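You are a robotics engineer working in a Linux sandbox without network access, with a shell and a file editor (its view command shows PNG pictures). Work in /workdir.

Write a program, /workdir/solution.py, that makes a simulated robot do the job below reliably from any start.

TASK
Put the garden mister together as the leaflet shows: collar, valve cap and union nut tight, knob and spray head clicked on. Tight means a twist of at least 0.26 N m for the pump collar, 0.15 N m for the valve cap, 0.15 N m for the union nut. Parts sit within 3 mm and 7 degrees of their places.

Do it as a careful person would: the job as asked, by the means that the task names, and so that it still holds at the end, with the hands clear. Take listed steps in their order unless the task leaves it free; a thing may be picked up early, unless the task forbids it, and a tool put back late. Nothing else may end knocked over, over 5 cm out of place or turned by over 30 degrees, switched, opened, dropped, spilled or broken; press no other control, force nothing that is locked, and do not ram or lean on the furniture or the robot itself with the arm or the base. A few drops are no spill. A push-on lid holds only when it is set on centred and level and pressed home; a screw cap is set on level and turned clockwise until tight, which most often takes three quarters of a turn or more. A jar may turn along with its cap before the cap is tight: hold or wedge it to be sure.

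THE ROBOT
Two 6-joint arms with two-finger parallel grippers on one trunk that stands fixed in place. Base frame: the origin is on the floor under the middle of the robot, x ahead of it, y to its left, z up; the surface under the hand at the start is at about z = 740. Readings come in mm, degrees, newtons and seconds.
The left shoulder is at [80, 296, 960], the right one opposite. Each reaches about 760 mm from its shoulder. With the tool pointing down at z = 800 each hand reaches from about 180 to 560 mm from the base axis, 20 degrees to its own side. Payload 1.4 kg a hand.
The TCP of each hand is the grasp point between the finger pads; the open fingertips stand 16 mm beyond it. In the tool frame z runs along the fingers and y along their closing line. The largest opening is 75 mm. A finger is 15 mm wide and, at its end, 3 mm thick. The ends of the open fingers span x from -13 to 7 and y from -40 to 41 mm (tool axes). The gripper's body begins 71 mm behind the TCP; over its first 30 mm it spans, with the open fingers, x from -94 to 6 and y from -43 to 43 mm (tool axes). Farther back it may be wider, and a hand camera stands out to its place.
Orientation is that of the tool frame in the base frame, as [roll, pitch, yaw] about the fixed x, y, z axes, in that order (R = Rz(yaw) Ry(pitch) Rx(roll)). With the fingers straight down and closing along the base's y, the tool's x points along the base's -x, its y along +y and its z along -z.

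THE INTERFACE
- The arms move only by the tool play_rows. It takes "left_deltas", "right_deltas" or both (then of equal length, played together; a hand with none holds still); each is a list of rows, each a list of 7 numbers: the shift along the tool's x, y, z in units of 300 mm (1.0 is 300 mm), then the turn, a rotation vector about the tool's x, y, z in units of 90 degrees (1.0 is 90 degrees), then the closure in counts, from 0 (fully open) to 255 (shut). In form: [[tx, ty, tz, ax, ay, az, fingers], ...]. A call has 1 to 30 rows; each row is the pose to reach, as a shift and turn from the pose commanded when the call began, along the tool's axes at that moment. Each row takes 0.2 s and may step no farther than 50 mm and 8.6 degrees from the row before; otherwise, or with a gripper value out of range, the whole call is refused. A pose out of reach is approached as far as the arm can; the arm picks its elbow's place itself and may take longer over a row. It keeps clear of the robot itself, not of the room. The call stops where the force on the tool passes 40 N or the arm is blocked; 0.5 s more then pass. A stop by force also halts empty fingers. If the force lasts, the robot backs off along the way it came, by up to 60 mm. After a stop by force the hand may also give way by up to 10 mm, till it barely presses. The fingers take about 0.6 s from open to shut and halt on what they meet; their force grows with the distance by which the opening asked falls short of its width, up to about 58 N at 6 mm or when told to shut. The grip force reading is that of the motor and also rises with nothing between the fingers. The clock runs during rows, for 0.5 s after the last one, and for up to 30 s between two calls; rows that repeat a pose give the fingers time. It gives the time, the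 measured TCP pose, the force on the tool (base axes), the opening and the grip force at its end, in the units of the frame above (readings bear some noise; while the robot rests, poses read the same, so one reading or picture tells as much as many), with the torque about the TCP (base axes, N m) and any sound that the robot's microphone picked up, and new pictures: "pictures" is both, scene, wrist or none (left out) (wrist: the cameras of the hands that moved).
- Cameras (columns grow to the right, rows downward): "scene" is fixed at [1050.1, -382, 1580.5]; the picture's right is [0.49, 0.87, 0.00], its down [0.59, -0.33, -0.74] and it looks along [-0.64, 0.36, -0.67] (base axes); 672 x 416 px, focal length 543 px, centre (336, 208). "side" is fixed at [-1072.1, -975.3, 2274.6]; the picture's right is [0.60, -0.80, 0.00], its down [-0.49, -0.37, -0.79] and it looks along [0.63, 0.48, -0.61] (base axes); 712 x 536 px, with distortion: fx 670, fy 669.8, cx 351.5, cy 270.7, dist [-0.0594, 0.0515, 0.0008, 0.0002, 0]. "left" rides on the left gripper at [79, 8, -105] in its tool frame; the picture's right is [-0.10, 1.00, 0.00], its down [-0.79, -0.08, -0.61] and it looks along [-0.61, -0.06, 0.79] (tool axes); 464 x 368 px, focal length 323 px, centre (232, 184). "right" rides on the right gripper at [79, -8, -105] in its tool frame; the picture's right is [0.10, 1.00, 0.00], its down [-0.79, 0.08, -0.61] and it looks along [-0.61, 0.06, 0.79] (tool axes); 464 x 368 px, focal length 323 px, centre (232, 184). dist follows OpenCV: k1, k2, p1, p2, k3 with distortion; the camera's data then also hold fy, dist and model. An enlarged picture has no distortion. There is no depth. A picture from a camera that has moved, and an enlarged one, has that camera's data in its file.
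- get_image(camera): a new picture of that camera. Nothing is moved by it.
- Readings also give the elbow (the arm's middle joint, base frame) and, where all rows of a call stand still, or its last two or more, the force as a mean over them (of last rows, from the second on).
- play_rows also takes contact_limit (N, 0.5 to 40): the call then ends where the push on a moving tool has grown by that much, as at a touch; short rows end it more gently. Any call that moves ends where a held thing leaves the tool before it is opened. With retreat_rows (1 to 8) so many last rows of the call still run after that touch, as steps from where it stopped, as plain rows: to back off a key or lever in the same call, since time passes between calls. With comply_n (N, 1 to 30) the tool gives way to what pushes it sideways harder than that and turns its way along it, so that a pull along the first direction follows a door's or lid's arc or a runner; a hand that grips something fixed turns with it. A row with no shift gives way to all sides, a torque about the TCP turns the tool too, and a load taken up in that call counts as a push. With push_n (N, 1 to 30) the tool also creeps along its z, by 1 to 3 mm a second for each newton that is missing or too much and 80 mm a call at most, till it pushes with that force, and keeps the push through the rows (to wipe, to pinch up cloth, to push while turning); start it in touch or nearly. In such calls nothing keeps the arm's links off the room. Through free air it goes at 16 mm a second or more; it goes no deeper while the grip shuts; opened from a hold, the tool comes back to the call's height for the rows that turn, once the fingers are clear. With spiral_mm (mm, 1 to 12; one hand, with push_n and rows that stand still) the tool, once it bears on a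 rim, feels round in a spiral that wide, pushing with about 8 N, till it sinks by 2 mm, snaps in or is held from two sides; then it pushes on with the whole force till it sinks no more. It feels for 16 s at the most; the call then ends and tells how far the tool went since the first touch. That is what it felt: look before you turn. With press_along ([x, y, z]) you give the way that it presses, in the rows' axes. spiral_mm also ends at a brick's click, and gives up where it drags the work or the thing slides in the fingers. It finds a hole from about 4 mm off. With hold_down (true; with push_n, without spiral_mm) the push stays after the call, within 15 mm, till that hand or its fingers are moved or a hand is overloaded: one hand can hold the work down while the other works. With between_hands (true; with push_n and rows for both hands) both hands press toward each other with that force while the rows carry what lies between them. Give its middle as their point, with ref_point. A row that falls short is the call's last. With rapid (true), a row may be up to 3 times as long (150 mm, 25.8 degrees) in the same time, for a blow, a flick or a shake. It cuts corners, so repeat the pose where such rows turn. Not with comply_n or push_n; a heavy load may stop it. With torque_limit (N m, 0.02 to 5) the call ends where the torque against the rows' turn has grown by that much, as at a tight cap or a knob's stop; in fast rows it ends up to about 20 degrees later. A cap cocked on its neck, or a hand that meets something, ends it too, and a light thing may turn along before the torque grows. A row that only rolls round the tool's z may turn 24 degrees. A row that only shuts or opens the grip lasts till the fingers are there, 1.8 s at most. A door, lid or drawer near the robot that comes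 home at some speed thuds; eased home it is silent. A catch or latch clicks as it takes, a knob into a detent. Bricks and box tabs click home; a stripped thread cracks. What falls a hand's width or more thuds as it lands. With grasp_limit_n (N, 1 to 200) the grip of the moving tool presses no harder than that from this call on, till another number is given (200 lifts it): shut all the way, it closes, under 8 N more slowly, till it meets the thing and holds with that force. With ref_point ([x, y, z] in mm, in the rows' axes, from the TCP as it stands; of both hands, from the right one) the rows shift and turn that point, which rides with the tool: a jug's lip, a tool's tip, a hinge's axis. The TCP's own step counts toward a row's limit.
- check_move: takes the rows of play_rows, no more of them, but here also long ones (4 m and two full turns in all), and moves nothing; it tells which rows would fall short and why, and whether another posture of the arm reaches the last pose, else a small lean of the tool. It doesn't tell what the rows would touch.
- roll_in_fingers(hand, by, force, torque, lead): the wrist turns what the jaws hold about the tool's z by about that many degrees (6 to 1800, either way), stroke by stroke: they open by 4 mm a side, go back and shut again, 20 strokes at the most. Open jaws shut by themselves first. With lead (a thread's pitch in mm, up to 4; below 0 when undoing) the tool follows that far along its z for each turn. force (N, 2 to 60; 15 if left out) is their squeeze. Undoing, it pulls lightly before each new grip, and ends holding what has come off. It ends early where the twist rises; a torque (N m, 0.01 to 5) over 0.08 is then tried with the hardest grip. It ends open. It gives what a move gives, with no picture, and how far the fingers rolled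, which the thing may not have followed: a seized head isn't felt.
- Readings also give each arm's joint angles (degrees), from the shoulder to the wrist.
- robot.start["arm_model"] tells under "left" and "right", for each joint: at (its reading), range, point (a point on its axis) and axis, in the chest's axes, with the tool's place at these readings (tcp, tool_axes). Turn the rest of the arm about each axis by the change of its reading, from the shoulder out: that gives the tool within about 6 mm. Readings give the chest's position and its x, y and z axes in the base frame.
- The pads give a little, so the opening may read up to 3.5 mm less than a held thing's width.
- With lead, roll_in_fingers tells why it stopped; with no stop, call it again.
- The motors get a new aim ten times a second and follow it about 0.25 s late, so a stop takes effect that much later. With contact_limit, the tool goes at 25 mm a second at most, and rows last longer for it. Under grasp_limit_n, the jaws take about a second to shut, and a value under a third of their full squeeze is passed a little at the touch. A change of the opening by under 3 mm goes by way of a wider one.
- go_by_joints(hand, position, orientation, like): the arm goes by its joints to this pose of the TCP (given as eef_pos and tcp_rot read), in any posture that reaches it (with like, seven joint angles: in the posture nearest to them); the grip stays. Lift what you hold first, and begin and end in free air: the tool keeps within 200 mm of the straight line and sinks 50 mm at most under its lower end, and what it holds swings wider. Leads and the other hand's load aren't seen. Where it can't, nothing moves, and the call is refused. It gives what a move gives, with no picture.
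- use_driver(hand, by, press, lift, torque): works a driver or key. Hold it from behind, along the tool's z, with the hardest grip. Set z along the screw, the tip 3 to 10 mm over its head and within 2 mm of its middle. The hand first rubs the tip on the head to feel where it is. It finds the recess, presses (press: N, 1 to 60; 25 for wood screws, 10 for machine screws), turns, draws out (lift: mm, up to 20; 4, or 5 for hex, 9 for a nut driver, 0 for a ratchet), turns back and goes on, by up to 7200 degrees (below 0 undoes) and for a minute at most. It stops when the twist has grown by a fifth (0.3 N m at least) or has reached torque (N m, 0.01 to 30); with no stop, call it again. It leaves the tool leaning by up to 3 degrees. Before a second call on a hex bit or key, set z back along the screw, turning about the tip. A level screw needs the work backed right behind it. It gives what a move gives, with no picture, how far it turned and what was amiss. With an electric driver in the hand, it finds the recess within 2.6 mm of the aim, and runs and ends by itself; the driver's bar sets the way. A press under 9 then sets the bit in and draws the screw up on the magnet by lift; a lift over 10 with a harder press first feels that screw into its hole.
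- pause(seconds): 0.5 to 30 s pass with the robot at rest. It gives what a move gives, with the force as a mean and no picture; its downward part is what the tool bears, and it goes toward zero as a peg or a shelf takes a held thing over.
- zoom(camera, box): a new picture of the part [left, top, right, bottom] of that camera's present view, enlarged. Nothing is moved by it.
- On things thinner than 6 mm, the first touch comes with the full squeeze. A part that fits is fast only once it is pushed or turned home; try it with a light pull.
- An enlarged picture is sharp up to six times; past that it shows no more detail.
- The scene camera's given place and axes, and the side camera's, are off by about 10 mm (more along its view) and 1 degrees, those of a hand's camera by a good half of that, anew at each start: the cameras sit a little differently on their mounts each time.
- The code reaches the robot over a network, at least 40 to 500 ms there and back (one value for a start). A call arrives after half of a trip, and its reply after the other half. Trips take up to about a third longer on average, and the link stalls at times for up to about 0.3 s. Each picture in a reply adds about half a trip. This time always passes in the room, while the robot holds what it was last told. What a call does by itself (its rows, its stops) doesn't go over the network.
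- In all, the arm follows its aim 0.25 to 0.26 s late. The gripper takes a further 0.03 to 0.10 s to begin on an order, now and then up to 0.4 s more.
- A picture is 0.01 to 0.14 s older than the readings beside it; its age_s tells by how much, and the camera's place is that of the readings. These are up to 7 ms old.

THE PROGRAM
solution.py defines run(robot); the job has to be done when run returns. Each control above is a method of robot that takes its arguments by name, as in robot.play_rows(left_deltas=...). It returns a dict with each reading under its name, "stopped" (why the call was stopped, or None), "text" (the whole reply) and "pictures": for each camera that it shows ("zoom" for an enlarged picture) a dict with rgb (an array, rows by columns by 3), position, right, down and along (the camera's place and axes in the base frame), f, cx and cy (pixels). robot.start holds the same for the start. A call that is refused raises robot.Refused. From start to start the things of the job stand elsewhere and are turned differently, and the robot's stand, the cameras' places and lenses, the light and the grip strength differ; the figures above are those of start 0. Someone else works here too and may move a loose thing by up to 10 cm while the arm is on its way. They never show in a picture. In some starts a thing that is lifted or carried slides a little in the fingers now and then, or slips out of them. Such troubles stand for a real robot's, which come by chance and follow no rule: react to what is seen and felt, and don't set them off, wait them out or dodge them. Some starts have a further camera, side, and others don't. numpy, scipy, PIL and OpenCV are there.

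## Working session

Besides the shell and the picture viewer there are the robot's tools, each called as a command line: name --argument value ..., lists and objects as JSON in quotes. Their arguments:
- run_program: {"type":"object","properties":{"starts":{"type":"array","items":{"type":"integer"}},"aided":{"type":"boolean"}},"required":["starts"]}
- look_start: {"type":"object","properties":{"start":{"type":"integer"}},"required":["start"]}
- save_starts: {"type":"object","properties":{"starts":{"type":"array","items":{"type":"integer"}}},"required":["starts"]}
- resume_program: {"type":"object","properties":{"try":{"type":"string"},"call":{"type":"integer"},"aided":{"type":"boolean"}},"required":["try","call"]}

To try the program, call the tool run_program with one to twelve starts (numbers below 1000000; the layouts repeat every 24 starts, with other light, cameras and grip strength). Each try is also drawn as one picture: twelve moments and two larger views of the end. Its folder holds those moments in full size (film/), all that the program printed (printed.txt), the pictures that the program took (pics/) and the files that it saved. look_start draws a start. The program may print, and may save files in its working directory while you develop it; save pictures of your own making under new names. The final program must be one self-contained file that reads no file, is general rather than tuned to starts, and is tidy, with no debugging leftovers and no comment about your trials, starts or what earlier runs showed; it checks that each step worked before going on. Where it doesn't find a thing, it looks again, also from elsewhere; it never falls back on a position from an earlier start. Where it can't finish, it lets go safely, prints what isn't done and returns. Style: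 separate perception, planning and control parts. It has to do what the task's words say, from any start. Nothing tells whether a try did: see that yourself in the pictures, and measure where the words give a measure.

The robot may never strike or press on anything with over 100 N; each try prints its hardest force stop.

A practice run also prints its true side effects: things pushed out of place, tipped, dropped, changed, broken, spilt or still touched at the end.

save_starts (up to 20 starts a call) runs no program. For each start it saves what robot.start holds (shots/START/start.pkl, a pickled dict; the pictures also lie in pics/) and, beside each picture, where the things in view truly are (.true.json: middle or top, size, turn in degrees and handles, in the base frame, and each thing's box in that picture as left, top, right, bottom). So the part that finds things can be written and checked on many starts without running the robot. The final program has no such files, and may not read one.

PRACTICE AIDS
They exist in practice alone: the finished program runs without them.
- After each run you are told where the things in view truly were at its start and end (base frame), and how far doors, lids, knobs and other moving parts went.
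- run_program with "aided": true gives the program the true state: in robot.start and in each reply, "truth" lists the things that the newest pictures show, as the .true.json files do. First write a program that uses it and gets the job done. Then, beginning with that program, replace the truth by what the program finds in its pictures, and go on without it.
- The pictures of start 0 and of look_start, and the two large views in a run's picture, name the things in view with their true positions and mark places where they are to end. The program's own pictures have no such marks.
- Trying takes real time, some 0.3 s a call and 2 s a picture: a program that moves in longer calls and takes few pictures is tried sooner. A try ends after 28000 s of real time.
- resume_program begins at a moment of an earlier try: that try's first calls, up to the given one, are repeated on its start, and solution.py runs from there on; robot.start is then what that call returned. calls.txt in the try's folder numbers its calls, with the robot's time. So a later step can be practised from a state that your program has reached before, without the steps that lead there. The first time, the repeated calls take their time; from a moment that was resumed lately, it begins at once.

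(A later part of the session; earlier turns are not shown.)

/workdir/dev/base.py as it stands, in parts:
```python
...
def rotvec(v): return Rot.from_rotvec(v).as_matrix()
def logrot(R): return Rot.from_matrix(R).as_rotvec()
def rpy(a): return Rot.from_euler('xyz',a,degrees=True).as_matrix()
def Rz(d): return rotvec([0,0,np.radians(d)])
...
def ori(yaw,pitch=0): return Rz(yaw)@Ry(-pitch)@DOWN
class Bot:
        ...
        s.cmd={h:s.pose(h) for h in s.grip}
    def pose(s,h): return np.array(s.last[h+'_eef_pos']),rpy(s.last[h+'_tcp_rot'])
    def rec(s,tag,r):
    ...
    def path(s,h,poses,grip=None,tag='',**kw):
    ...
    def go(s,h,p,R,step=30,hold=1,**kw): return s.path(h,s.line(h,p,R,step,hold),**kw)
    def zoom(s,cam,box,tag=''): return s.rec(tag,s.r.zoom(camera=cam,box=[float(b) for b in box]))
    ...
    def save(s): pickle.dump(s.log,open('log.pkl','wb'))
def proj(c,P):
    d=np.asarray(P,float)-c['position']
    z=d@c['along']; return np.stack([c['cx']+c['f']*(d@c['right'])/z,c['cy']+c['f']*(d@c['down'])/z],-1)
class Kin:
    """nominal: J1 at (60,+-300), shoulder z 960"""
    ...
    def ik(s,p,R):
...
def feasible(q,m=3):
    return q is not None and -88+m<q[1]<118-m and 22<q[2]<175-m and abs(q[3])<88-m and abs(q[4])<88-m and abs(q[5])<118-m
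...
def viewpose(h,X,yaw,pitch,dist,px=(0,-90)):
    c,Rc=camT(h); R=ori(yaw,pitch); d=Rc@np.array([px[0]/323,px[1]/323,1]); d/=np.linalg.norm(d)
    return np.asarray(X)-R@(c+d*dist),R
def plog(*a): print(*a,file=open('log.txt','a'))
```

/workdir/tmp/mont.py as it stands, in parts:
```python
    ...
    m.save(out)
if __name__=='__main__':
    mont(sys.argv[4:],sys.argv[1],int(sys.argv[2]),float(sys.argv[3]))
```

View /workdir/tmp/m.png

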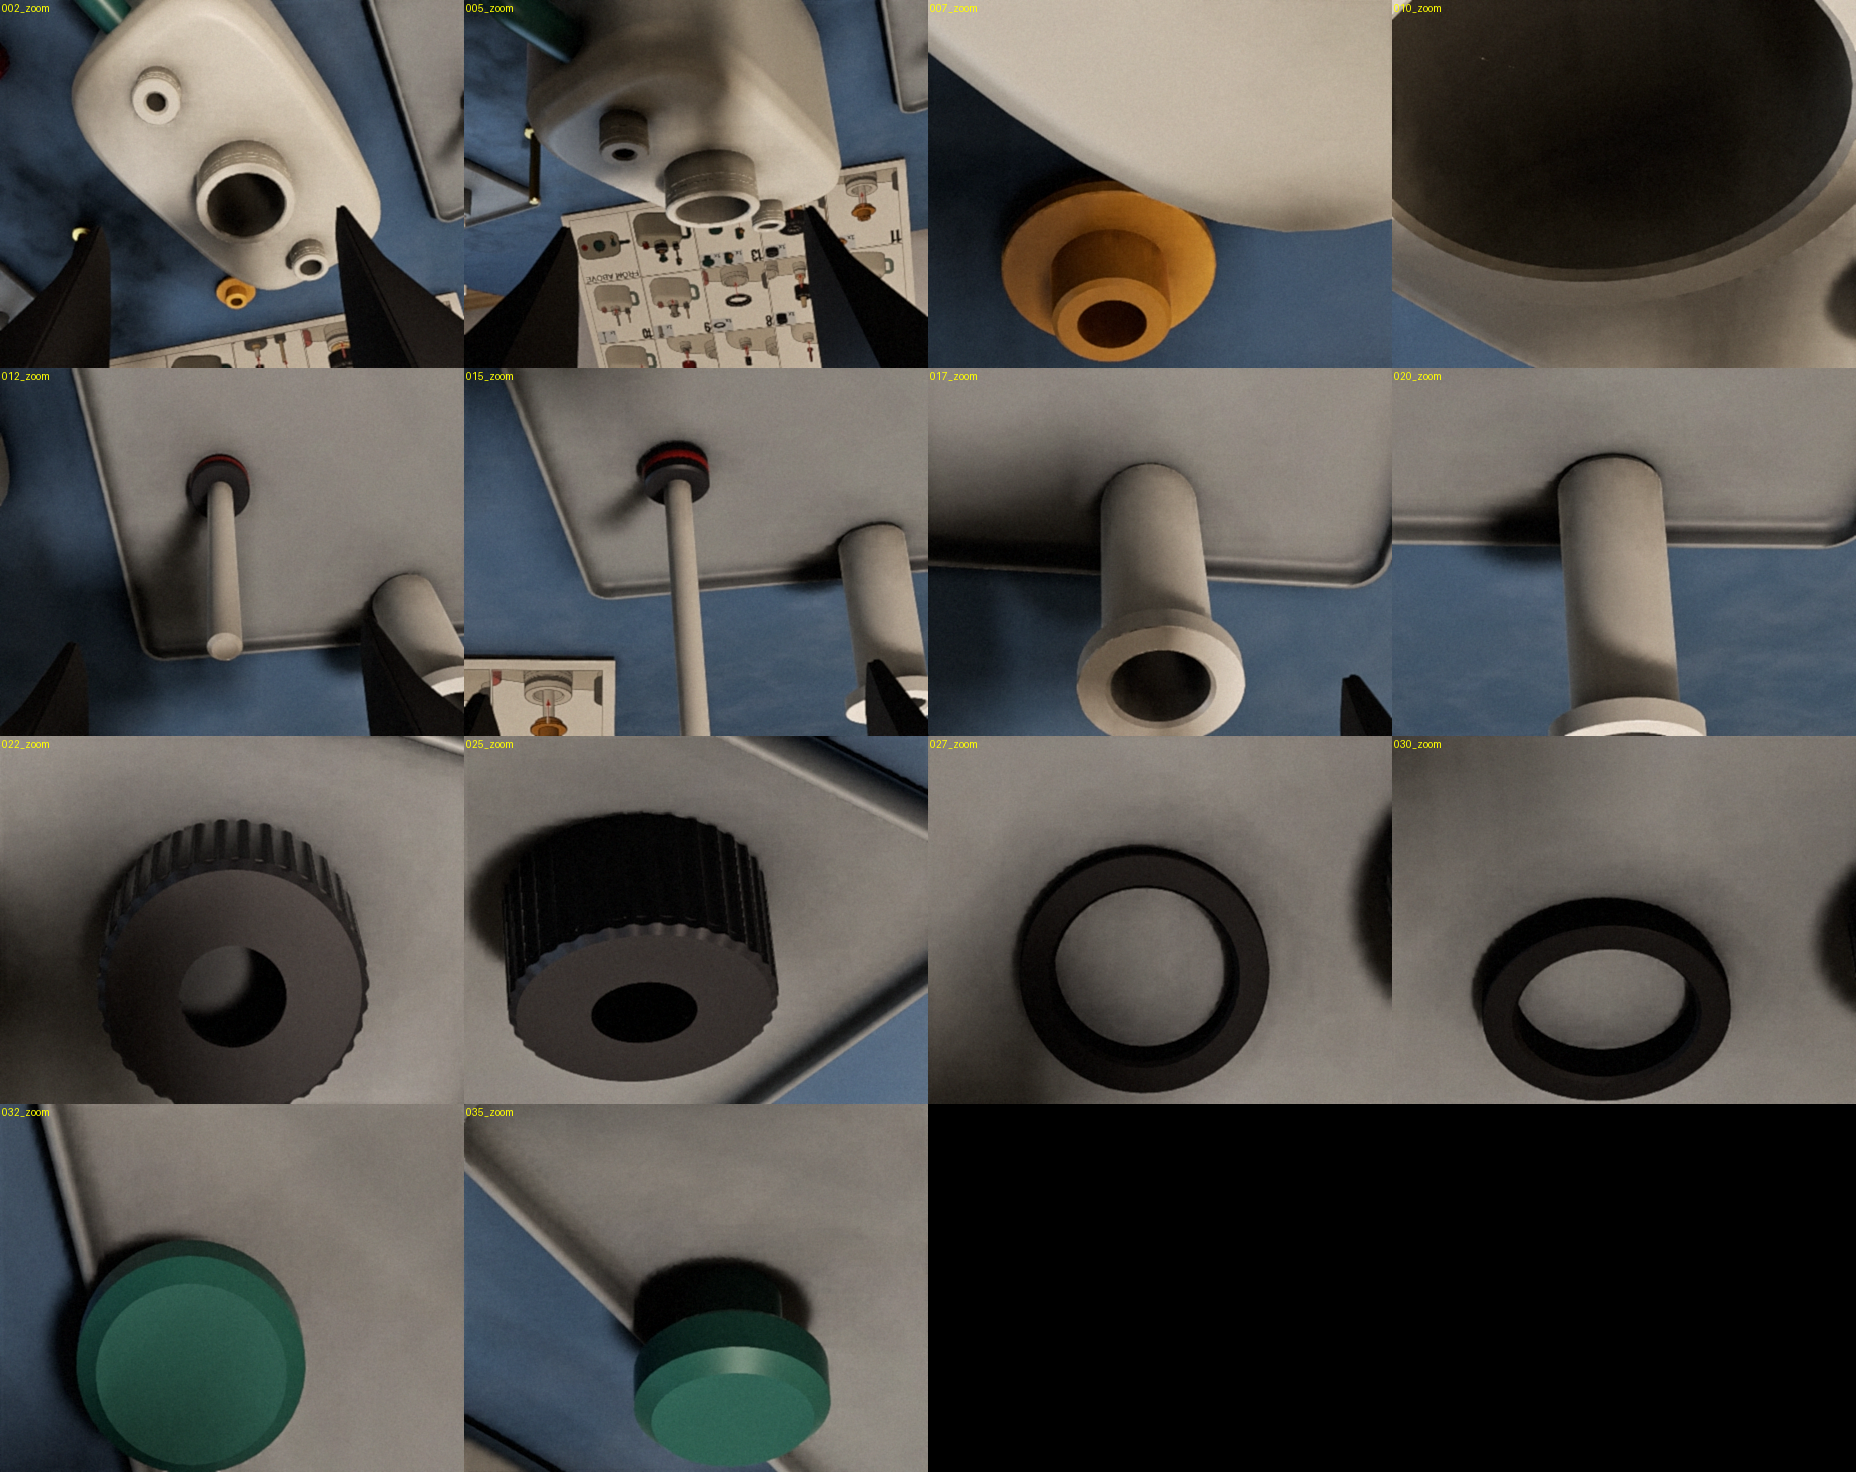

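View /workdir/tmp/m2.png

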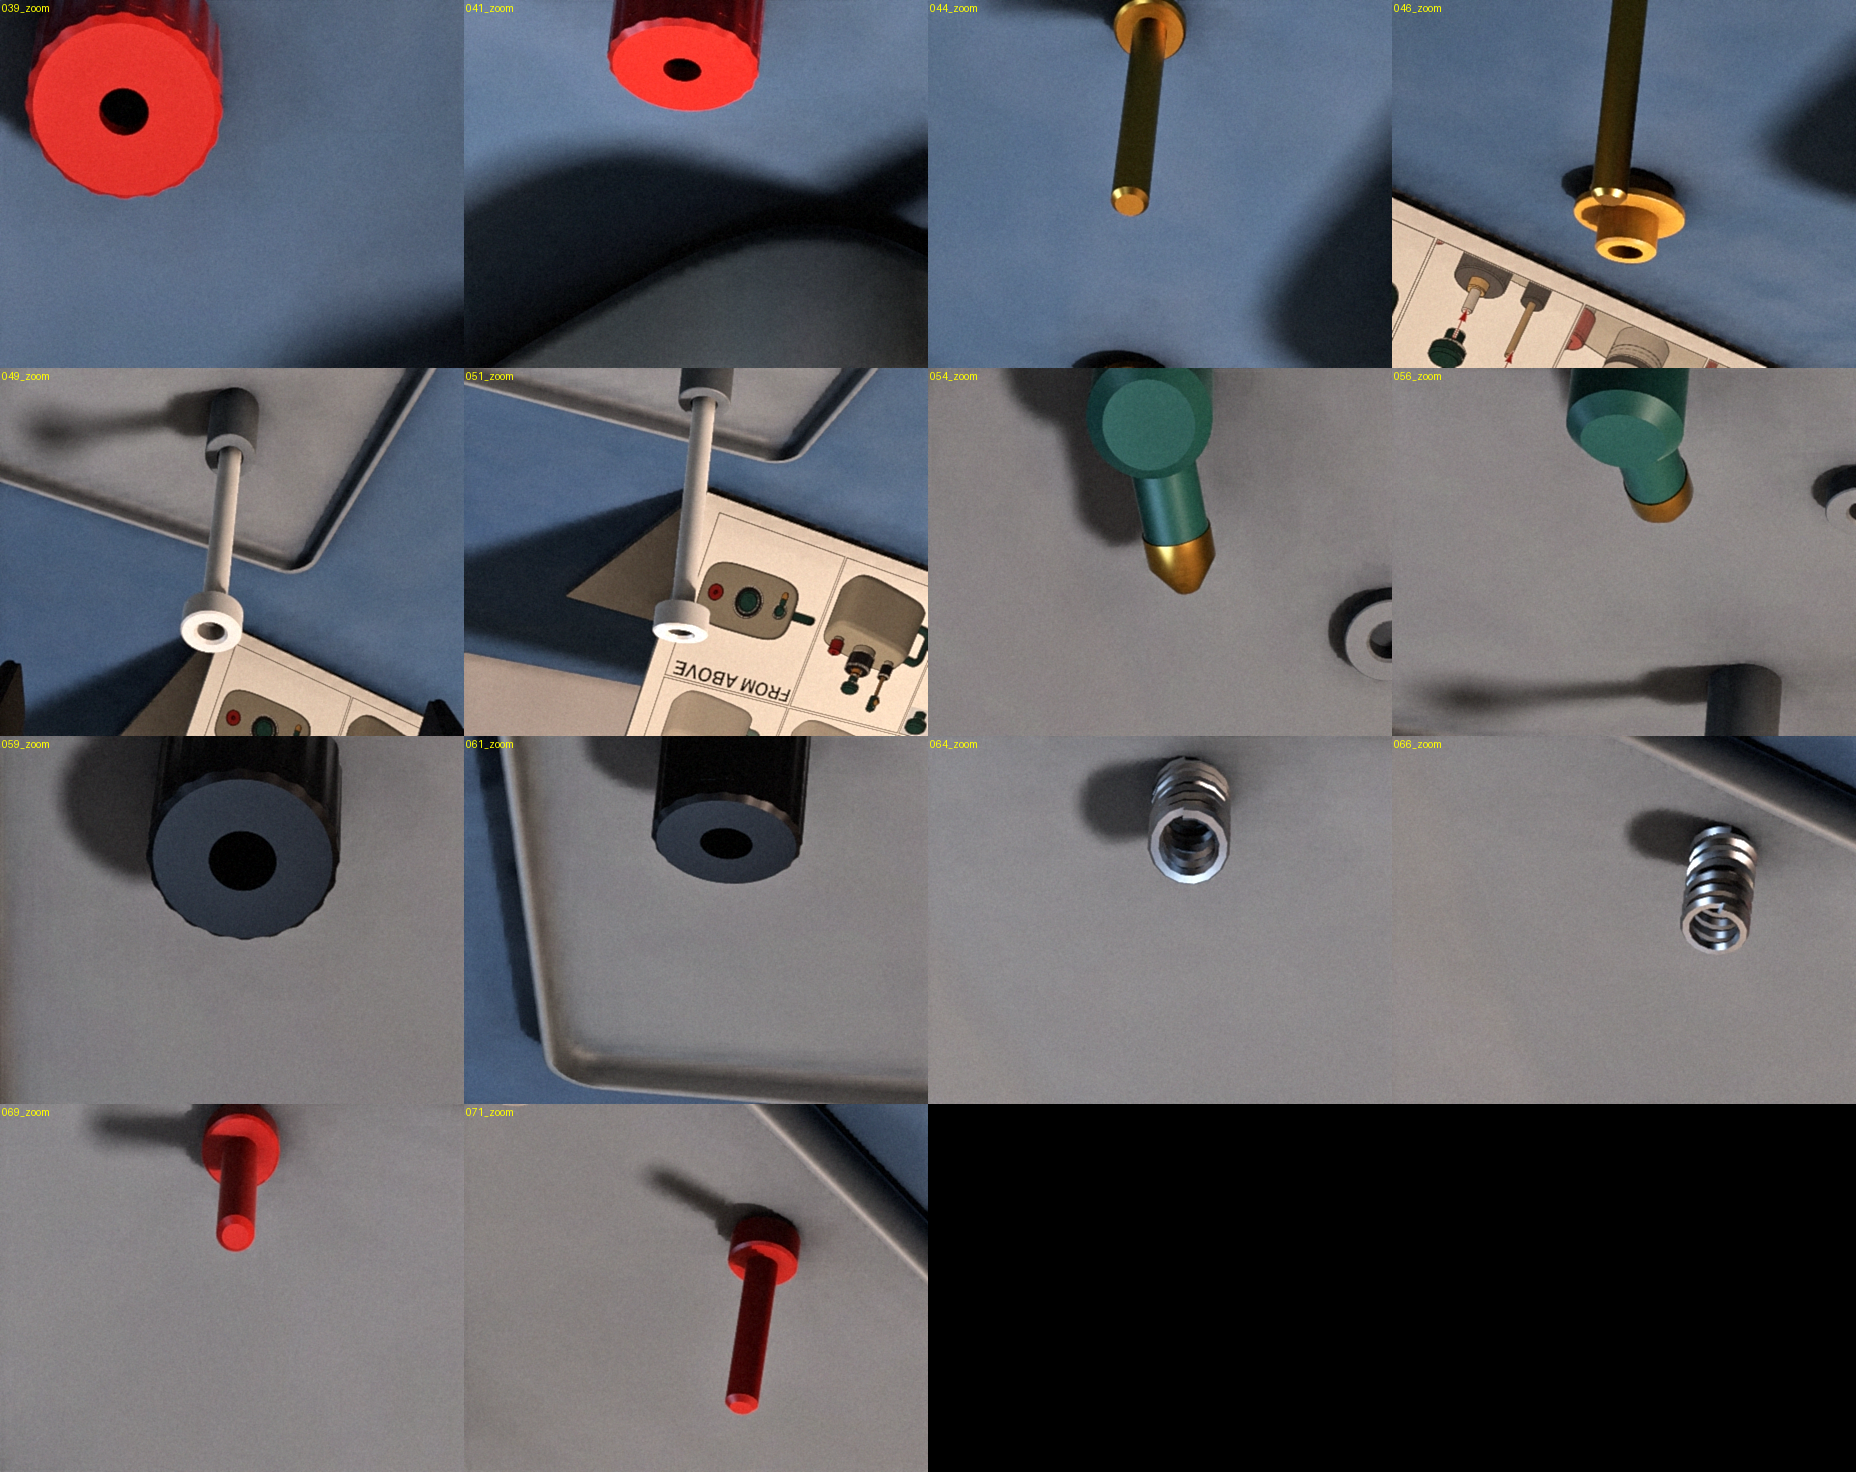

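```bash
cd /workdir
cat > dev/fit.py <<'E'
import numpy as np, cv2
from base import *
def unit(v): return v/np.linalg.norm(v,axis=-1,keepdims=True)
class View:
    def __init__(s,pic,R=None,p=None):
        s.rgb=np.asarray(pic['rgb']); s.f=pic['f']; s.c=np.array([pic['cx'],pic['cy']])-0.5
        M=np.c_[pic['right'],pic['down'],pic['along']]; u,_,v=np.linalg.svd(M)
        s.R=u@v if R is None else R; s.p=np.array(pic['position'],float) if p is None else p
        s.img=cv2.GaussianBlur(np.log(s.rgb.astype(np.float32)+25),(0,0),0.7)
        s.size=np.array(s.rgb.shape[1::-1])
    def project(s,P):
        q=(P-s.p)@s.R; return s.c+s.f*q[...,:2]/q[...,2:]
    def ray(s,uv):
        d=(np.asarray(uv,float)-s.c)/s.f; return unit(np.concatenate([d,np.ones(d.shape[:-1]+(1,))],-1)@s.R.T)
    def jac(s,P):
        q=(P-s.p)@s.R; return s.f/q[:,2,None,None]*(s.R.T[None,:2]-(q[:,:2]/q[:,2:])[:,:,None]*s.R.T[None,2:])
    def sample(s,uv):
        uv=uv.astype(np.float32); return cv2.remap(s.img,uv[...,0],uv[...,1],cv2.INTER_LINEAR,borderMode=cv2.BORDER_REPLICATE)
def hidden(prof,C,P,eps=0.25):
    """local frame: does the solid cut the segment from P to camera C"""
    D=unit(C-P); a=prof[:-1]; b=prof[1:]; dz=b[:,1]-a[:,1]; flat=np.abs(dz)<1e-6
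    out=np.zeros(len(P),bool)
    with np.errstate(all='ignore'):
        t=(a[flat,1]-P[:,2:])/D[:,2:]; r=np.hypot(P[:,:1]+t*D[:,:1],P[:,1:2]+t*D[:,1:2])
        out|=((t>eps)&((r-a[flat,0])*(r-b[flat,0])<0)).any(1)
        a=a[~flat];b=b[~flat];k=(b[:,0]-a[:,0])/dz[~flat]
        r0=a[:,0]+k*(P[:,2:]-a[:,1]); kd=k*D[:,2:]
        A=D[:,:1]**2+D[:,1:2]**2-kd**2; B=P[:,:1]*D[:,:1]+P[:,1:2]*D[:,1:2]-r0*kd; Cc=P[:,:1]**2+P[:,1:2]**2-r0**2
        sq=np.sqrt(B*B-A*Cc); deep=sq/np.abs(A)>eps
        for sg in(-1,1):
            t=(-B+sg*sq)/A; z=P[:,2:]+t*D[:,2:]
            out|=(deep&(t>eps)&((z-a[:,1])*(z-b[:,1])<=0)).any(1)
    return out
def outline(prof,C,step,skip=()):
    """edge samples (points, tangents, index a, index b, blend, angle) in the local frame"""
    I=[];
    for i,(r,z) in enumerate(prof[:-1] if np.allclose(prof[0],prof[-1]) else prof):
        if r<0.5 or i in skip: continue
        n=int(np.clip(2*np.pi*r/step,12,90)); ph=(np.arange(n)+.5)*2*np.pi/n
        I.append(np.c_[np.full(n,i),np.full(n,i),np.zeros(n),ph])
    rc=np.hypot(C[0],C[1]); pc=np.arctan2(C[1],C[0])
    for i in range(len(prof)-1):
        (r0,z0),(r1,z1)=prof[i],prof[i+1]
        if z1-z0<2.4 or min(r0,r1)<.5: continue
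        c=(r0-(r1-r0)*(z0-C[2])/(z1-z0))/max(rc,1e-6)
        if abs(c)>=1: continue
        n=int(np.clip((z1-z0)/step,1,45)); t=(np.arange(n)+.5)/n
        for sg in(-1,1): I.append(np.c_[np.full(n,i),np.full(n,i+1),t,np.full(n,pc+sg*np.arccos(c))])
    I=np.concatenate(I); P,T=place(prof,I); ok=~hidden(prof,C,P)
    return I[ok]
def place(prof,I):
    a=prof[I[:,0].astype(int)];b=prof[I[:,1].astype(int)]; rz=a+(b-a)*I[:,2:3]; c,s=np.cos(I[:,3]),np.sin(I[:,3])
    P=np.c_[rz[:,0]*c,rz[:,0]*s,rz[:,1]]; d=b-a
    T=np.where((I[:,0]==I[:,1])[:,None],np.c_[-s,c,0*c],np.c_[d[:,0]*c,d[:,0]*s,d[:,1]])
    return P,unit(T)
def normals(v,P,T):
    t=unit(np.einsum('nij,nj->ni',v.jac(P),T)); return v.project(P),np.c_[-t[:,1],t[:,0]]
def edges(v,uv,n,rng,K=4):
    """K strongest edges along each normal: offsets, strengths"""
    s=np.arange(-int(rng)-2,int(rng)+3.); t=np.c_[n[:,1],-n[:,0]]
    pr=sum(v.sample(uv[:,None]+s[None,:,None]*n[:,None]+k*t[:,None]) for k in(-1.5,0,1.5))/3
    g=np.linalg.norm(pr[:,2:]-pr[:,:-2],axis=-1)/2
    l,m,r=g[:,:-2],g[:,1:-1],g[:,2:]; pk=(m>l)&(m>=r)
    off=s[2:-2]+np.where(pk,0.5*(l-r)/np.minimum(l-2*m+r,-1e-9),0); st=np.where(pk,m,0)
    i=np.argsort(-st,1)[:,:K]; return np.take_along_axis(off,i,1),np.take_along_axis(st,i,1)
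def sat(g,g0=0.05): return g*g/(g*g+g0*g0)
def inside(v,uv,m=3): return ((uv>m)&(uv<v.size-1-m)).all(-1)
def draw(v,uvs,k=2,col=(0,255,0),im=None):
    if im is None: im=cv2.resize((255*(v.rgb/255.)**0.7).astype(np.uint8),None,fx=k,fy=k,interpolation=cv2.INTER_CUBIC)
    for u in uvs: cv2.circle(im,tuple(int(x) for x in np.round((u+.5)*k-.5)),1 if k>1 else 0,col,-1)
    return im
def gridsearch(v,uv,n,rng,scales=(1.,),ctr=None):
    gx=cv2.Sobel(v.img,cv2.CV_32F,1,0,ksize=3)/8; gy=cv2.Sobel(v.img,cv2.CV_32F,0,1,ksize=3)/8
    G=[cv2.GaussianBlur(cv2.dilate(sat(np.linalg.norm(gx*np.cos(a)+gy*np.sin(a),axis=-1))*(1-.8*sat(np.linalg.norm(-gx*np.sin(a)+gy*np.cos(a),axis=-1),0.08)),np.ones((3,3))),(0,0),1.0) for a in np.arange(8)*np.pi/8]
    pad=rng+400; G=[np.pad(g,pad) for g in G]; b=np.round(np.arctan2(n[:,1],n[:,0])/(np.pi/8)).astype(int)%8
    ctr=uv.mean(0); best=None
    for sc in scales:
        acc=np.zeros((2*rng+1,2*rng+1),np.float32)
        for (x,y),k in zip(np.round(ctr+(uv-ctr)*sc).astype(int)+pad,b):
            w=G[k][y-rng:y+rng+1,x-rng:x+rng+1]
            if w.shape==acc.shape: acc+=w
        y,x=np.unravel_index(acc.argmax(),acc.shape)
        if best is None or acc.max()>best[0]: best=(acc.max(),np.array([x-rng,y-rng]),sc)
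    return best[0]/len(uv),best[1],best[2]
E
cat > dev/shapes0.py <<'E'
import numpy as np
S={
'valve pin':[(0,0),(5.3,0),(6.5,1.2),(6.5,8),(2.5,8),(2.5,37),(1.7,38),(0,38)],
'valve spring':[(3.9,0),(5.8,0),(5.8,20),(3.9,20),(3.9,0)],
'valve cap':[(11,0),(13.8,0),(13.8,20),(13,21),(3.3,21),(3.3,18),(11,18),(11,0)],
'union nut':[(11,0),(13.8,0),(13.8,24),(13,25),(4.8,25),(4.8,22),(11,22),(11,0)],
'pump collar':[(25,0),(28.8,0),(28.8,28.8),(27.5,30),(11.5,30),(11.5,26),(25,26),(25,0)],
'neck seal':[(18,0),(21,0),(21,3),(25,3),(25,9),(18,9),(18,0)],
'pump barrel':[(0,0),(16,0),(17.5,1.5),(17.5,94),(25,94),(25,100),(16.8,100),(15.3,98.5),(15.3,5),(0,5)],
'pump plunger':[(0,0),(13.5,0),(14.8,1.3),(14.8,4),(14.8,8),(14.8,11),(13.8,12),(5,12),(5,133.5),(3.7,135),(0,135)],
'guide bush':[(5.5,0),(13,0),(14.5,1.5),(14.5,6),(19.5,6),(19.5,10),(10,10),(10,23),(9,24),(5.5,24),(5.5,0)],
'pump knob':[(5.5,0),(15,0),(15,18),(20,18),(20,27),(16.5,30),(0,30)],
'dip tube':[(0,0),(3,0),(4,1),(4,109),(9.5,109),(9.5,117),(4.8,117),(3.8,116),(3.8,109),(0,109)],
'riser pipe':[(0,0),(3,0),(3.3,.3),(3.3,6),(9.5,6),(9.5,9),(4,9),(4,72.5),(2.8,74),(0,74)],
'spray head':[(4.5,0),(11,0),(11,27),(8,30),(0,30)],
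'neck':[(25,122),(25,141),(24,142),(20,142),(18.5,140.5),(18.5,110)],
'valve':[(10.5,122),(10.5,139),(9.8,140),(8,140),(7,139),(7,125)],
'outlet':[(10.5,122),(10.5,139),(9.8,140),(5.5,140),(4.5,139),(4.5,125)],
}
S={k:np.array(v,float) for k,v in S.items()}
E
cat > dev/t.py <<'E'
import sys; sys.path.insert(0,'/workdir/dev')
from fit import *
from PIL import Image
L=pickle.load(open('/workdir/runs/005_start0/log.pkl','rb'))
T={t['name']:t for t in pickle.load(open('/workdir/shots/0/start.pkl','rb')).get('truth',[])} or {t['name']:t for t in __import__('json').load(open('/workdir/shots/0/pics/000_scene.true.json'))['things']}
for e in L[:3]:
    print(e['tag'],{k:(v['f'],v['cx'],v['cy'],v['position'],v['rgb'].shape) for k,v in e['pics'].items()})
# tank measurements by hand from zoom 002
v=View(L[1]['pics']['zoom'])
def on(uv,z): d=v.ray(uv); return v.p+d*(z-v.p[2])/d[2]
for uv in [(157,102),(245,204),(311,267),(197,200),(294,204),(133,102),(181,102)]: print(uv,on(uv,881).round(1))
E
python3 dev/t.py
```

```text
garden mister tank {'left': (322.8, 232.0, 184.0, array([ 324.9,  212.2, 1069.9]), (368, 464, 3))}
garden mister tank z {'zoom': (463.7, 227.7, 264.3, array([ 324.9,  212.2, 1070. ]), (368, 464, 3))}
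garden mister tank {'left': (322.8, 232.0, 184.0, array([240.1, 244. , 976.5]), (368, 464, 3))}
(157, 102) [398.6 147.2 881. ]
(245, 204) [465.8 159.2 881. ]
(311, 267) [525.9 175.6 881. ]
(197, 200) [452.8 138.  881. ]
(294, 204) [476.8 182.  881. ]
(133, 102) [394.2 137.9 881. ]
(181, 102) [403.  156.5 881. ]
```

```bash
cd /workdir; cat > dev/ba.py <<'E'
import sys; sys.path.insert(0,'/workdir/dev')
from fit import *
import json
def skew(v): 
    z=0*v[:,0]; return np.stack([np.stack([z,-v[:,2],v[:,1]],1),np.stack([v[:,2],z,-v[:,0]],1),np.stack([-v[:,1],v[:,0],z],1)],1)
def world(start,port=(-68,68),off=24):
    T={}
    import glob
    for f in glob.glob(f'/workdir/shots/{start}/pics/*.true.json'):
        for t in json.load(open(f))['things']: T[t['name']]=t
    O={n:np.array([*t['centre'][:2],t['foot_top_z'][0]],float) for n,t in T.items() if 'tray' not in n and 'tank' not in n}
    t=T['garden mister tank']; a=Rz(t['yaw'])[:,0]; c=np.array([*t['centre'][:2],740.])+a*off
    O['neck']=c; O['outlet']=c+a*port[0]; O['valve']=c+a*port[1]
    return O,(c,a)
def fingermask(v,uv):
    # in full-picture pixels
    w=(uv-v.c)/v.f*322.8+[232,184]
    return (w[:,1]>290)|((w[:,1]>130)&(np.abs(w[:,0]-232)>62)&(np.abs(w[:,0]-232)<125+(w[:,1]-130)*1.0))
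def tankhide(C,P,tank):
    c,a=tank; R=np.c_[a,[-a[1],a[0],0],[0,0,1]]; c0=(C-c)@R; p=(P-c)@R; d=c0-p
    with np.errstate(all='ignore'):
        t0=(np.array([-140,-60,0])-p)/d; t1=(np.array([104,60,120])-p)/d
    return np.minimum(t0,t1).max(1).clip(0)<np.maximum(t0,t1).min(1).clip(None,1)
def samples(v,O,S,tank,px=5,names=None):
    out=[]
    for n,o in O.items():
        if names and n not in names: continue
        z=(o-v.p)@v.R[:,2]
        if z<60 or z>750: continue
        if not inside(v,v.project(o+[0,0,S[n][:,1].max()/2]),-300): continue
        I=outline(S[n],v.p-o,px*z/v.f,skip=(0,len(S[n])-1) if n in('neck','valve','outlet') else ()); P,T=place(S[n],I); P=P+o; uv,nn=normals(v,P,T)
        ok=inside(v,uv)&~fingermask(v,uv)
        if n not in('neck','valve','outlet'): ok&=~tankhide(v.p,P,tank)
        if ok.sum()>5: out.append((n,I[ok],P[ok],uv[ok],nn[ok]))
    return out
def match(v,uv,n,sig):
    off,st=edges(v,uv,n,max(3,2.5*sig)); w=sat(st)*np.exp(-.5*(off/sig)**2); k=w.argmax(1); i=np.arange(len(k))
    return off[i,k],w[i,k]
def setpose(vs,R,p):
    for v in vs: v.R=R; v.p=p
def fitcam(vs,O,S,tank,coarse=True):
    v=vs[0]
    if coarse:
        sm=samples(v,O,S,tank,3)
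        if not sm: return None
        uv=np.concatenate([s[3] for s in sm]); nn=np.concatenate([s[4] for s in sm])
        sc,d,_=gridsearch(v,uv,nn,45,(0.97,1,1.03)); c=uv.mean(0)
        a,b=v.ray(c),v.ray(c+d); setpose(vs,rotvec(np.cross(b,a))@v.R,v.p)
    for sig in [6,5,4,3,3,2,2,1.5,1.5,1,1,1,1]:
        H=np.diag([1/10**2]*3+[1/.05**2]*3); g=np.zeros(6); N=0;E=0
        for v in (vs if sig<2.5 else vs[:1]):
            sm=samples(v,O,S,tank,4)
            if not sm: continue
            P,uv,nn=[np.concatenate([s[k] for s in sm]) for k in(2,3,4)]
            s_=sig*(v.f/323)**.7
            off,w=match(v,uv,nn,s_); Jp=np.einsum('ni,nij->nj',nn,v.jac(P)); J=-np.c_[Jp,np.cross(P-v.p,Jp)]
            w=w/(s_*2)**2; H+=J.T@(J*w[:,None]); g+=J.T@(w*off); N+=len(w);E+=(w*(s_*2)**2).sum()
        d=np.linalg.solve(H,g); setpose(vs,rotvec(d[3:])@vs[0].R,vs[0].p+d[:3])
    return E/max(N,1),np.linalg.inv(H)
def load(run,hands=('left','right')):
    L=pickle.load(open(f'/workdir/runs/{run}/log.pkl','rb')); G=[]
    for e in L:
        for k,pic in e['pics'].items():
            if k in hands: G.append(dict(h=k,e=e,vs=[View(pic)]))
            elif k=='zoom' and G and np.linalg.norm(pic['position']-G[-1]['vs'][0].p)<1: G[-1]['vs'].append(View(pic))
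    for g in G: g['R0']=g['vs'][0].R.copy(); g['p0']=g['vs'][0].p.copy()
    return G
if __name__=='__main__':
    from shapes0 import S
    O,tank=world(0); G=load('005_start0'); ims=[]
    for g in G:
        sc,C=fitcam(g['vs'],O,S,tank); v=g['vs'][0]; Rt=rpy(g['e']['state'][g['h']+'_tcp_rot'])
        print(g['h'][0],g['e']['tag'][:12].ljust(12),round(sc,2),(Rt.T@(v.p-g['p0'])).round(1),np.degrees(Rt.T@logrot(v.R@g['R0'].T)).round(2),np.sqrt(np.diag(C))[:3].round(1))
        ims.append(draw(v,np.concatenate([s[3] for s in samples(v,O,S,tank)]),1))
    cv2.imwrite('/workdir/tmp/m.png',np.vstack([np.hstack([i[:260] for i in ims[k:k+4]]) for k in (0,4,14,18)])[...,::-1])
    pickle.dump([(g['vs'][0].R,g['vs'][0].p) for g in G],open('/workdir/tmp/poses5.pkl','wb'))
E
time python3 dev/ba.py
```

```text
l garden miste 0.5 [ 0.5  1.5 -6.5] [-1.75  2.39 -0.52] [0.4 0.5 0.6]
l garden miste 0.48 [ 2.3  2.5 -3. ] [-1.    2.86 -0.49] [0.5 0.5 0.6]
l guide bush   0.6 [ -1.8  -0.8 -11.4] [-2.24  3.47  0.28] [0.4 0.5 0.5]
l guide bush   0.54 [ 2.   2.9 -2.1] [-1.12  2.94  0.07] [0.6 0.3 0.7]
l pump plunger 0.67 [ 3.2 -1.1 -9.4] [-1.31  2.16 -0.11] [1.3 0.5 0.7]
l pump plunger 0.72 [ 2.9 -4.3 -2.9] [-1.76  2.89 -0.23] [1.1 1.  1.3]
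l pump barrel  0.41 [ 0.5  0.5 -5. ] [-0.83  4.11  1.07] [0.8 1.1 0.7]
l pump barrel  0.65 [ 3.4  0.  -6.1] [-0.78  2.76  0.41] [1.2 1.7 1.6]
l pump collar  0.73 [-5.3  6.4 -6.8] [0.82 3.27 0.67] [1.7 1.7 1. ]
l pump collar  0.74 [-2.1  3.9 -3.7] [-1.78  1.32  0.8 ] [1.1 1.7 1.4]
l neck seal    0.73 [-3.   1.8 -9.1] [-0.5   2.75  0.04] [1.3 2.1 0.9]
l neck seal    0.7 [ 1.1 -2.8 -5.9] [-1.36  2.59 -0.06] [0.7 1.6 1.3]
l pump knob    0.7 [ -2.    3.2 -10.8] [-0.97  2.6  -0.09] [1.  1.6 0.6]
l pump knob    0.59 [ -5.8 -10.1  -5.4] [-0.22  3.19 -1.18] [0.9 0.9 1.3]
r valve cap    0.72 [ 6.9  8.8 17.6] [-1.19 -4.89 -1.22] [0.7 1.6 1.7]
r valve cap    0.63 [0.5 4.8 1.1] [ 0.77 -4.48 -2.12] [1.5 1.5 2.2]
r riser pipe   0.77 [-0.5 12.6  5.9] [ 1.77 -3.93 -1.57] [0.9 1.  1. ]
r riser pipe   0.67 [ 0.1  9.  -3.7] [ 1.08 -4.02 -0.43] [0.8 0.7 0.8]
r dip tube     0.64 [ 3.  12.7  0.1] [ 1.83 -3.51  0.33] [1.2 0.9 0.9]
r dip tube     0.62 [-4.6  1.   4.6] [ 0.11 -3.99 -1.3 ] [1.8 1.4 1.4]
r spray head   0.46 [ 5.2 -1.9 -6.2] [-0.62 -3.23 -1.48] [2.8 2.2 1.8]
r spray head   0.51 [ 2.8 12.9 -5.6] [ 1.93 -4.19 -0.48] [1.4 1.4 1.9]
r union nut    0.79 [-7.6  0.7 13.3] [ 0.23 -2.41 -0.22] [2.4 2.1 1.7]
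r union nut    0.74 [-23.    6.3  -8.2] [0.76 0.04 2.43] [2.3 3.  2.9]
r valve spring 0.7 [-3.4 -9.2 -2.9] [-0.78 -2.26 -1.06] [1.4 2.4 2. ]
r valve spring 0.49 [ 1.8 -6.3 -0.6] [ 1.17 -2.27  0.18] [1.1 1.2 2.6]
r valve pin    0.54 [-2.6 -4.5 -5.1] [-0.76 -3.01 -0.92] [1.7 1.4 1.8]
r valve pin    0.4 [ -3.8 -12.4  -3.6] [ 0.7  -0.49 -0.55] [1.2 1.8 2.1]
real	0m8.449s
user	0m7.535s
sys	0m0.880s
```

View /workdir/tmp/m.png

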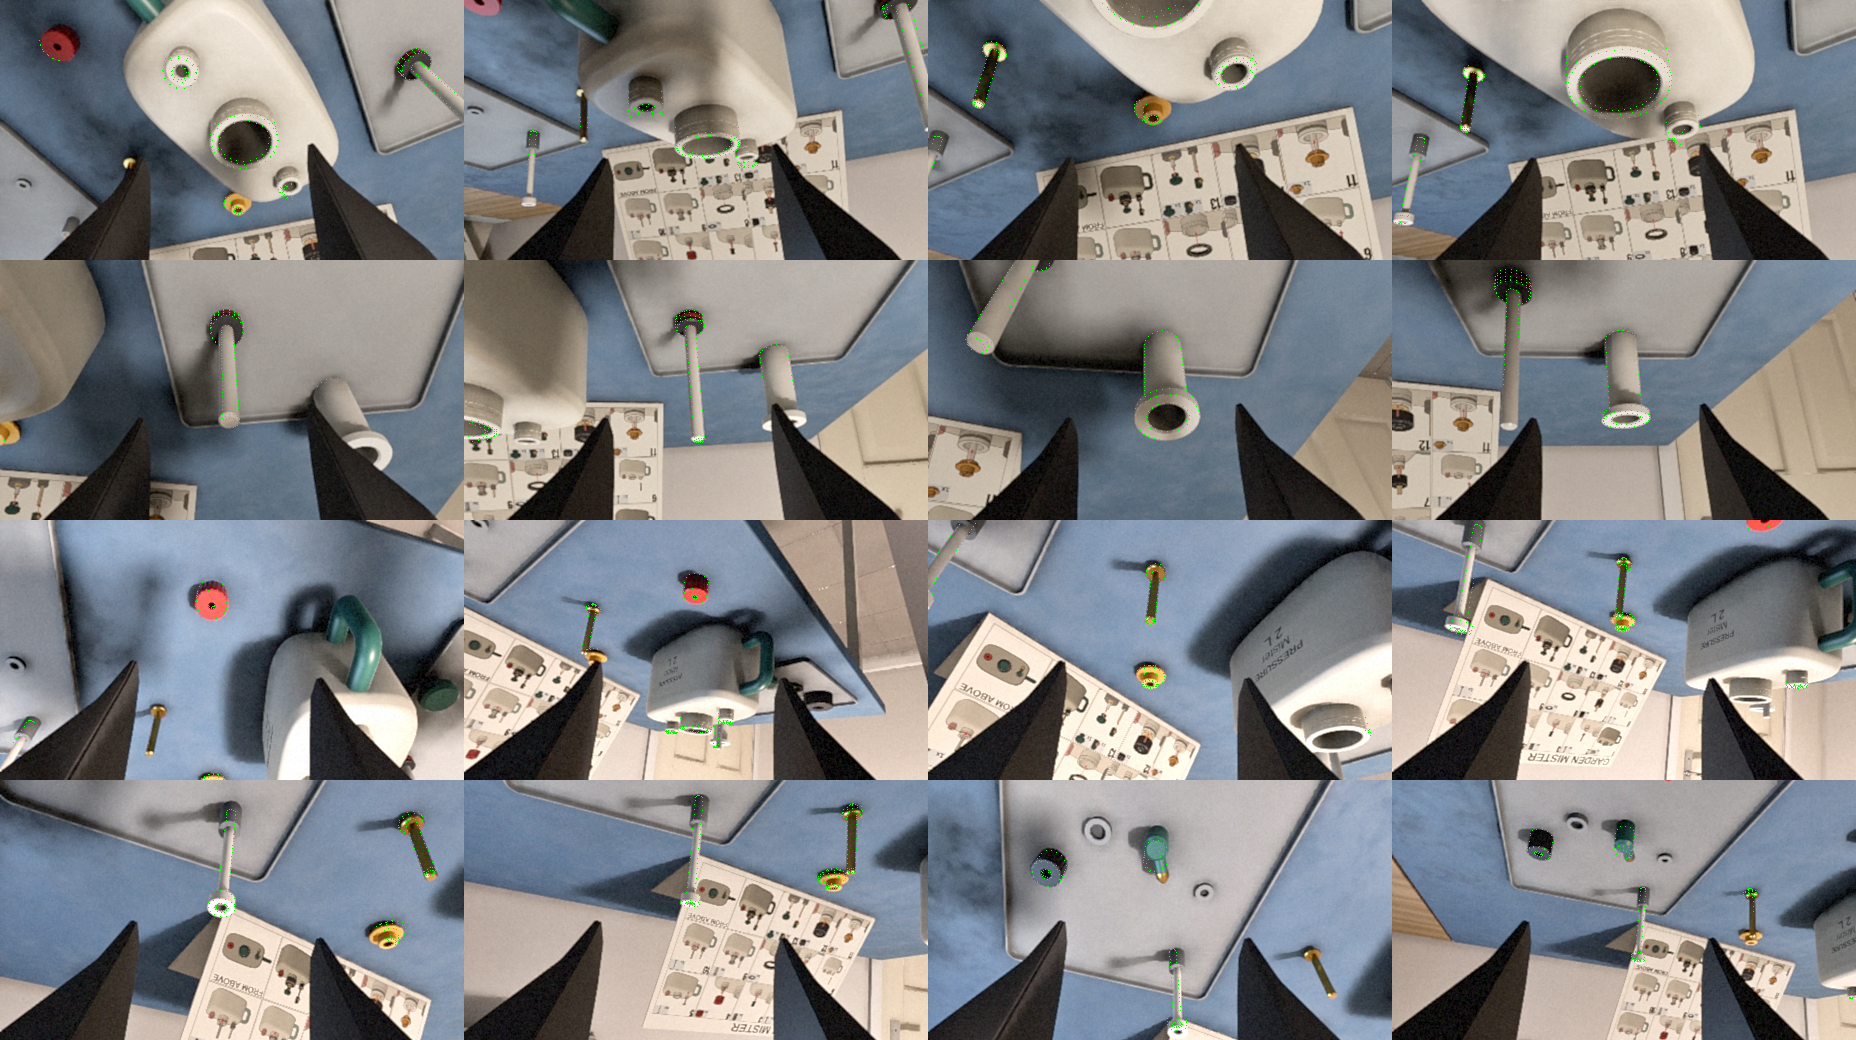

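```bash
cd /workdir; cat > dev/shapefit.py <<'E'
from ba import *
def fitshape(prof,obs,free=True,skip=(),rprior=None,fixz=(),axsig=0.012,verbose=True,sigs=(8,6,5,4,3,3,2,2,1.5,1.5,1.5,1.2,1.2,1.2),occl=None):
    """obs: list of [view,o,R]"""
    ru,ri=np.unique(prof[:,0],return_inverse=True); zu,zi=np.unique(prof[:,1],return_inverse=True)
    x0=np.r_[ru,zu]; x=x0.copy(); ns=len(x); pr=np.full(ns,1.0); pr[len(ru)-1]=rprior or .25; pr[ns-1]=.3; pr[len(ru)]=1e-3
    if ru[0]==0: pr[0]=1e-3
    for z in fixz: pr[len(ru)+np.argmin(abs(zu-z))]=1e-3
    R0=[o[2].copy() for o in obs]
    cur=lambda: np.c_[x[ri],x[len(ru)+zi]]
    def smp(ob,px=4):
        v,o,R=ob; pf=cur(); z=np.linalg.norm(o-v.p); I=outline(pf,R.T@(v.p-o),px*z/v.f,skip); P,T=place(pf,I); Pw=o+P@R.T; uv,n=normals(v,Pw,T@R.T); ok=inside(v,uv)
        if occl: ok&=~occl(v,uv,Pw)
        return I[ok],Pw[ok],uv[ok],n[ok]
    for it,sig in enumerate(sigs):
        N=ns+5*len(obs); H=np.zeros((N,N)); g=np.zeros(N); p=pr if (free and it>2) else np.full(ns,1e-3)
        H[:ns,:ns]=np.diag(1/p**2); g[:ns]=(x0-x)/p**2
        for k,ob in enumerate(obs):
            v,o,R=ob; I,P,uv,n=smp(ob); off,w=match(v,uv,n,sig); Jp=np.einsum('ni,nij->nj',n,v.jac(P)); J=np.zeros((len(P),N)); c=ns+5*k
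            J[:,c:c+3]=Jp; J[:,c+3:c+5]=np.cross(P-o,Jp)@R[:,:2]
            Jl=Jp@R; jr=Jl[:,0]*np.cos(I[:,3])+Jl[:,1]*np.sin(I[:,3]); ar=np.arange(len(P))
            for idx,ww in((I[:,0].astype(int),1-I[:,2]),(I[:,1].astype(int),I[:,2])):
                np.add.at(J,(ar,ri[idx]),jr*ww); np.add.at(J,(ar,len(ru)+zi[idx]),Jl[:,2]*ww)
            w=w/(sig*1.5)**2; H+=J.T@(J*w[:,None]); g+=J.T@(w*off)
            H[c:c+3,c:c+3]+=np.eye(3)/30**2; H[c+3:c+5,c+3:c+5]+=np.eye(2)/axsig**2; g[c+3:c+5]+=(R.T@logrot(R0[k]@R.T))[:2]/axsig**2
        d=np.linalg.solve(H,g); x+=d[:ns]
        for k,ob in enumerate(obs):
            c=ns+5*k; ob[1]=ob[1]+d[c:c+3]; ob[2]=rotvec(ob[2][:,:2]@d[c+3:c+5])@ob[2]
    sd=np.sqrt(np.diag(np.linalg.inv(H)))[:ns]
    if verbose: print(' '.join(f'({a:.2f}{"?" if sa>.4 else ""},{b:.2f}{"?" if sb>.4 else ""})' for (a,b),sa,sb in zip(cur(),sd[ri],sd[len(ru)+zi])))
    return cur(),[smp(ob,7)[2] for ob in obs]
def coarse(v,prof,o,R,rng=70,skip=(),scales=(.94,.97,1,1.03,1.06)):
    z=np.linalg.norm(o-v.p); I=outline(prof,R.T@(v.p-o),3*z/v.f,skip); P,T=place(prof,I); P=o+P@R.T; uv,n=normals(v,P,T@R.T); ok=inside(v,uv)
    s,d,sc=gridsearch(v,uv[ok],n[ok],rng,scales); m=P[ok].mean(0)
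    return o+v.p+v.ray(v.project(m)+d)*np.linalg.norm(m-v.p)/sc-m
E
cat > dev/e3.py <<'E'
import sys; sys.path.insert(0,'/workdir/dev')
def run(robot):
    b=Bot(robot)
    T={t['name']:t for t in robot.start['truth']}
    tk=T['garden mister tank']; a=Rz(tk['yaw'])[:,0]; c=np.array(tk['centre'])+24*a; c[2]=872
    T['neck']=dict(centre=c,size=[55]);T['valve']=dict(centre=c+66*a,size=[25]);T['outlet']=dict(centre=c-66*a,size=[25])
    corr={'left':np.radians([-1.3,2.7,0]),'right':np.radians([1.0,-3.9,-.9])}
    def zoomto(h,r,X,sz,tag):
        c=dict(r['pictures'][h]); Rt=rpy(r[h+'_tcp_rot']); E=rotvec(Rt@corr[h])
        for k in('right','down','along'): c[k]=E@c[k]
        c['position']=c['position']+Rt@(np.array([0,0,-6]) if h=='left' else np.array([0,8,0]))
        u,v=proj(c,X); w=max(39,323*(sz+14)/np.linalg.norm(X-c['position'])/2/.79*1.05); v=max(v,w*.79)
        b.zoom(h,[max(0,u-w),max(0,v-w*.79),min(464,u+w),v+w*.79],tag=tag)
    for h,names in [('left',['neck','valve','outlet','pump plunger','pump barrel','pump collar','neck seal','pump knob']),('right',['valve cap','neck','guide bush','riser pipe','dip tube','spray head','union nut','valve spring','valve pin'])]:
        K=Kin(h)
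        for n in names:
            X=np.array(T[n]['centre'],float); sz=max(T[n]['size'])
            az=np.degrees(np.arctan2(*(X-K.base)[[1,0]]))
            for pitch,dy0 in [(0,30),(20,-30),(45,0)]:
                best=None
                for dy in range(-80,81,10):
                  for dp in (0,-8,8,-16,16,24):
                    for dist in (200,240,280,320,360,400):
                        p,R=viewpose(h,X,az+dy,pitch+dp,dist,(0,-70)); q=K.ik(p,R)
                        if feasible(q,6) and p[2]>915 and p[0]>200 and q[2]<140 and abs(q[0])<70:
                            cc=abs(dy-dy0)*.3+abs(dp)*2+dist*.2
                            if best is None or cc<best[0]: best=(cc,p,R,dist)
                if best is None: plog('none',n,pitch); continue
                _,p,R,dist=best
                r=b.go(h,p,R,pictures='wrist',tag=n,hold=2)
                zoomto(h,r,X,sz,n)
                if sz>70:
                    zoomto(h,r,X+[0,0,sz/2-8],30,n); zoomto(h,r,X-[0,0,sz/2-8],30,n)
        b.go(h,[300,K.base[1]*1.3,980],ori(0))
    b.go('left',[400,60,930],ori(-30,0),grip=150)
    for yaw in (60,20):
        p,R=viewpose('right',[410,50,955],yaw,55,330,(0,-70))
        plog(p,Kin('right').ik(p,R))
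        r=b.go('right',p,R,pictures='wrist',tag='fingers'); zoomto('right',r,np.array([410,50,955.]),110,'fingers')
    b.save()
E
cat dev/base.py dev/e3.py > solution.py
```

```text
(no output)
```

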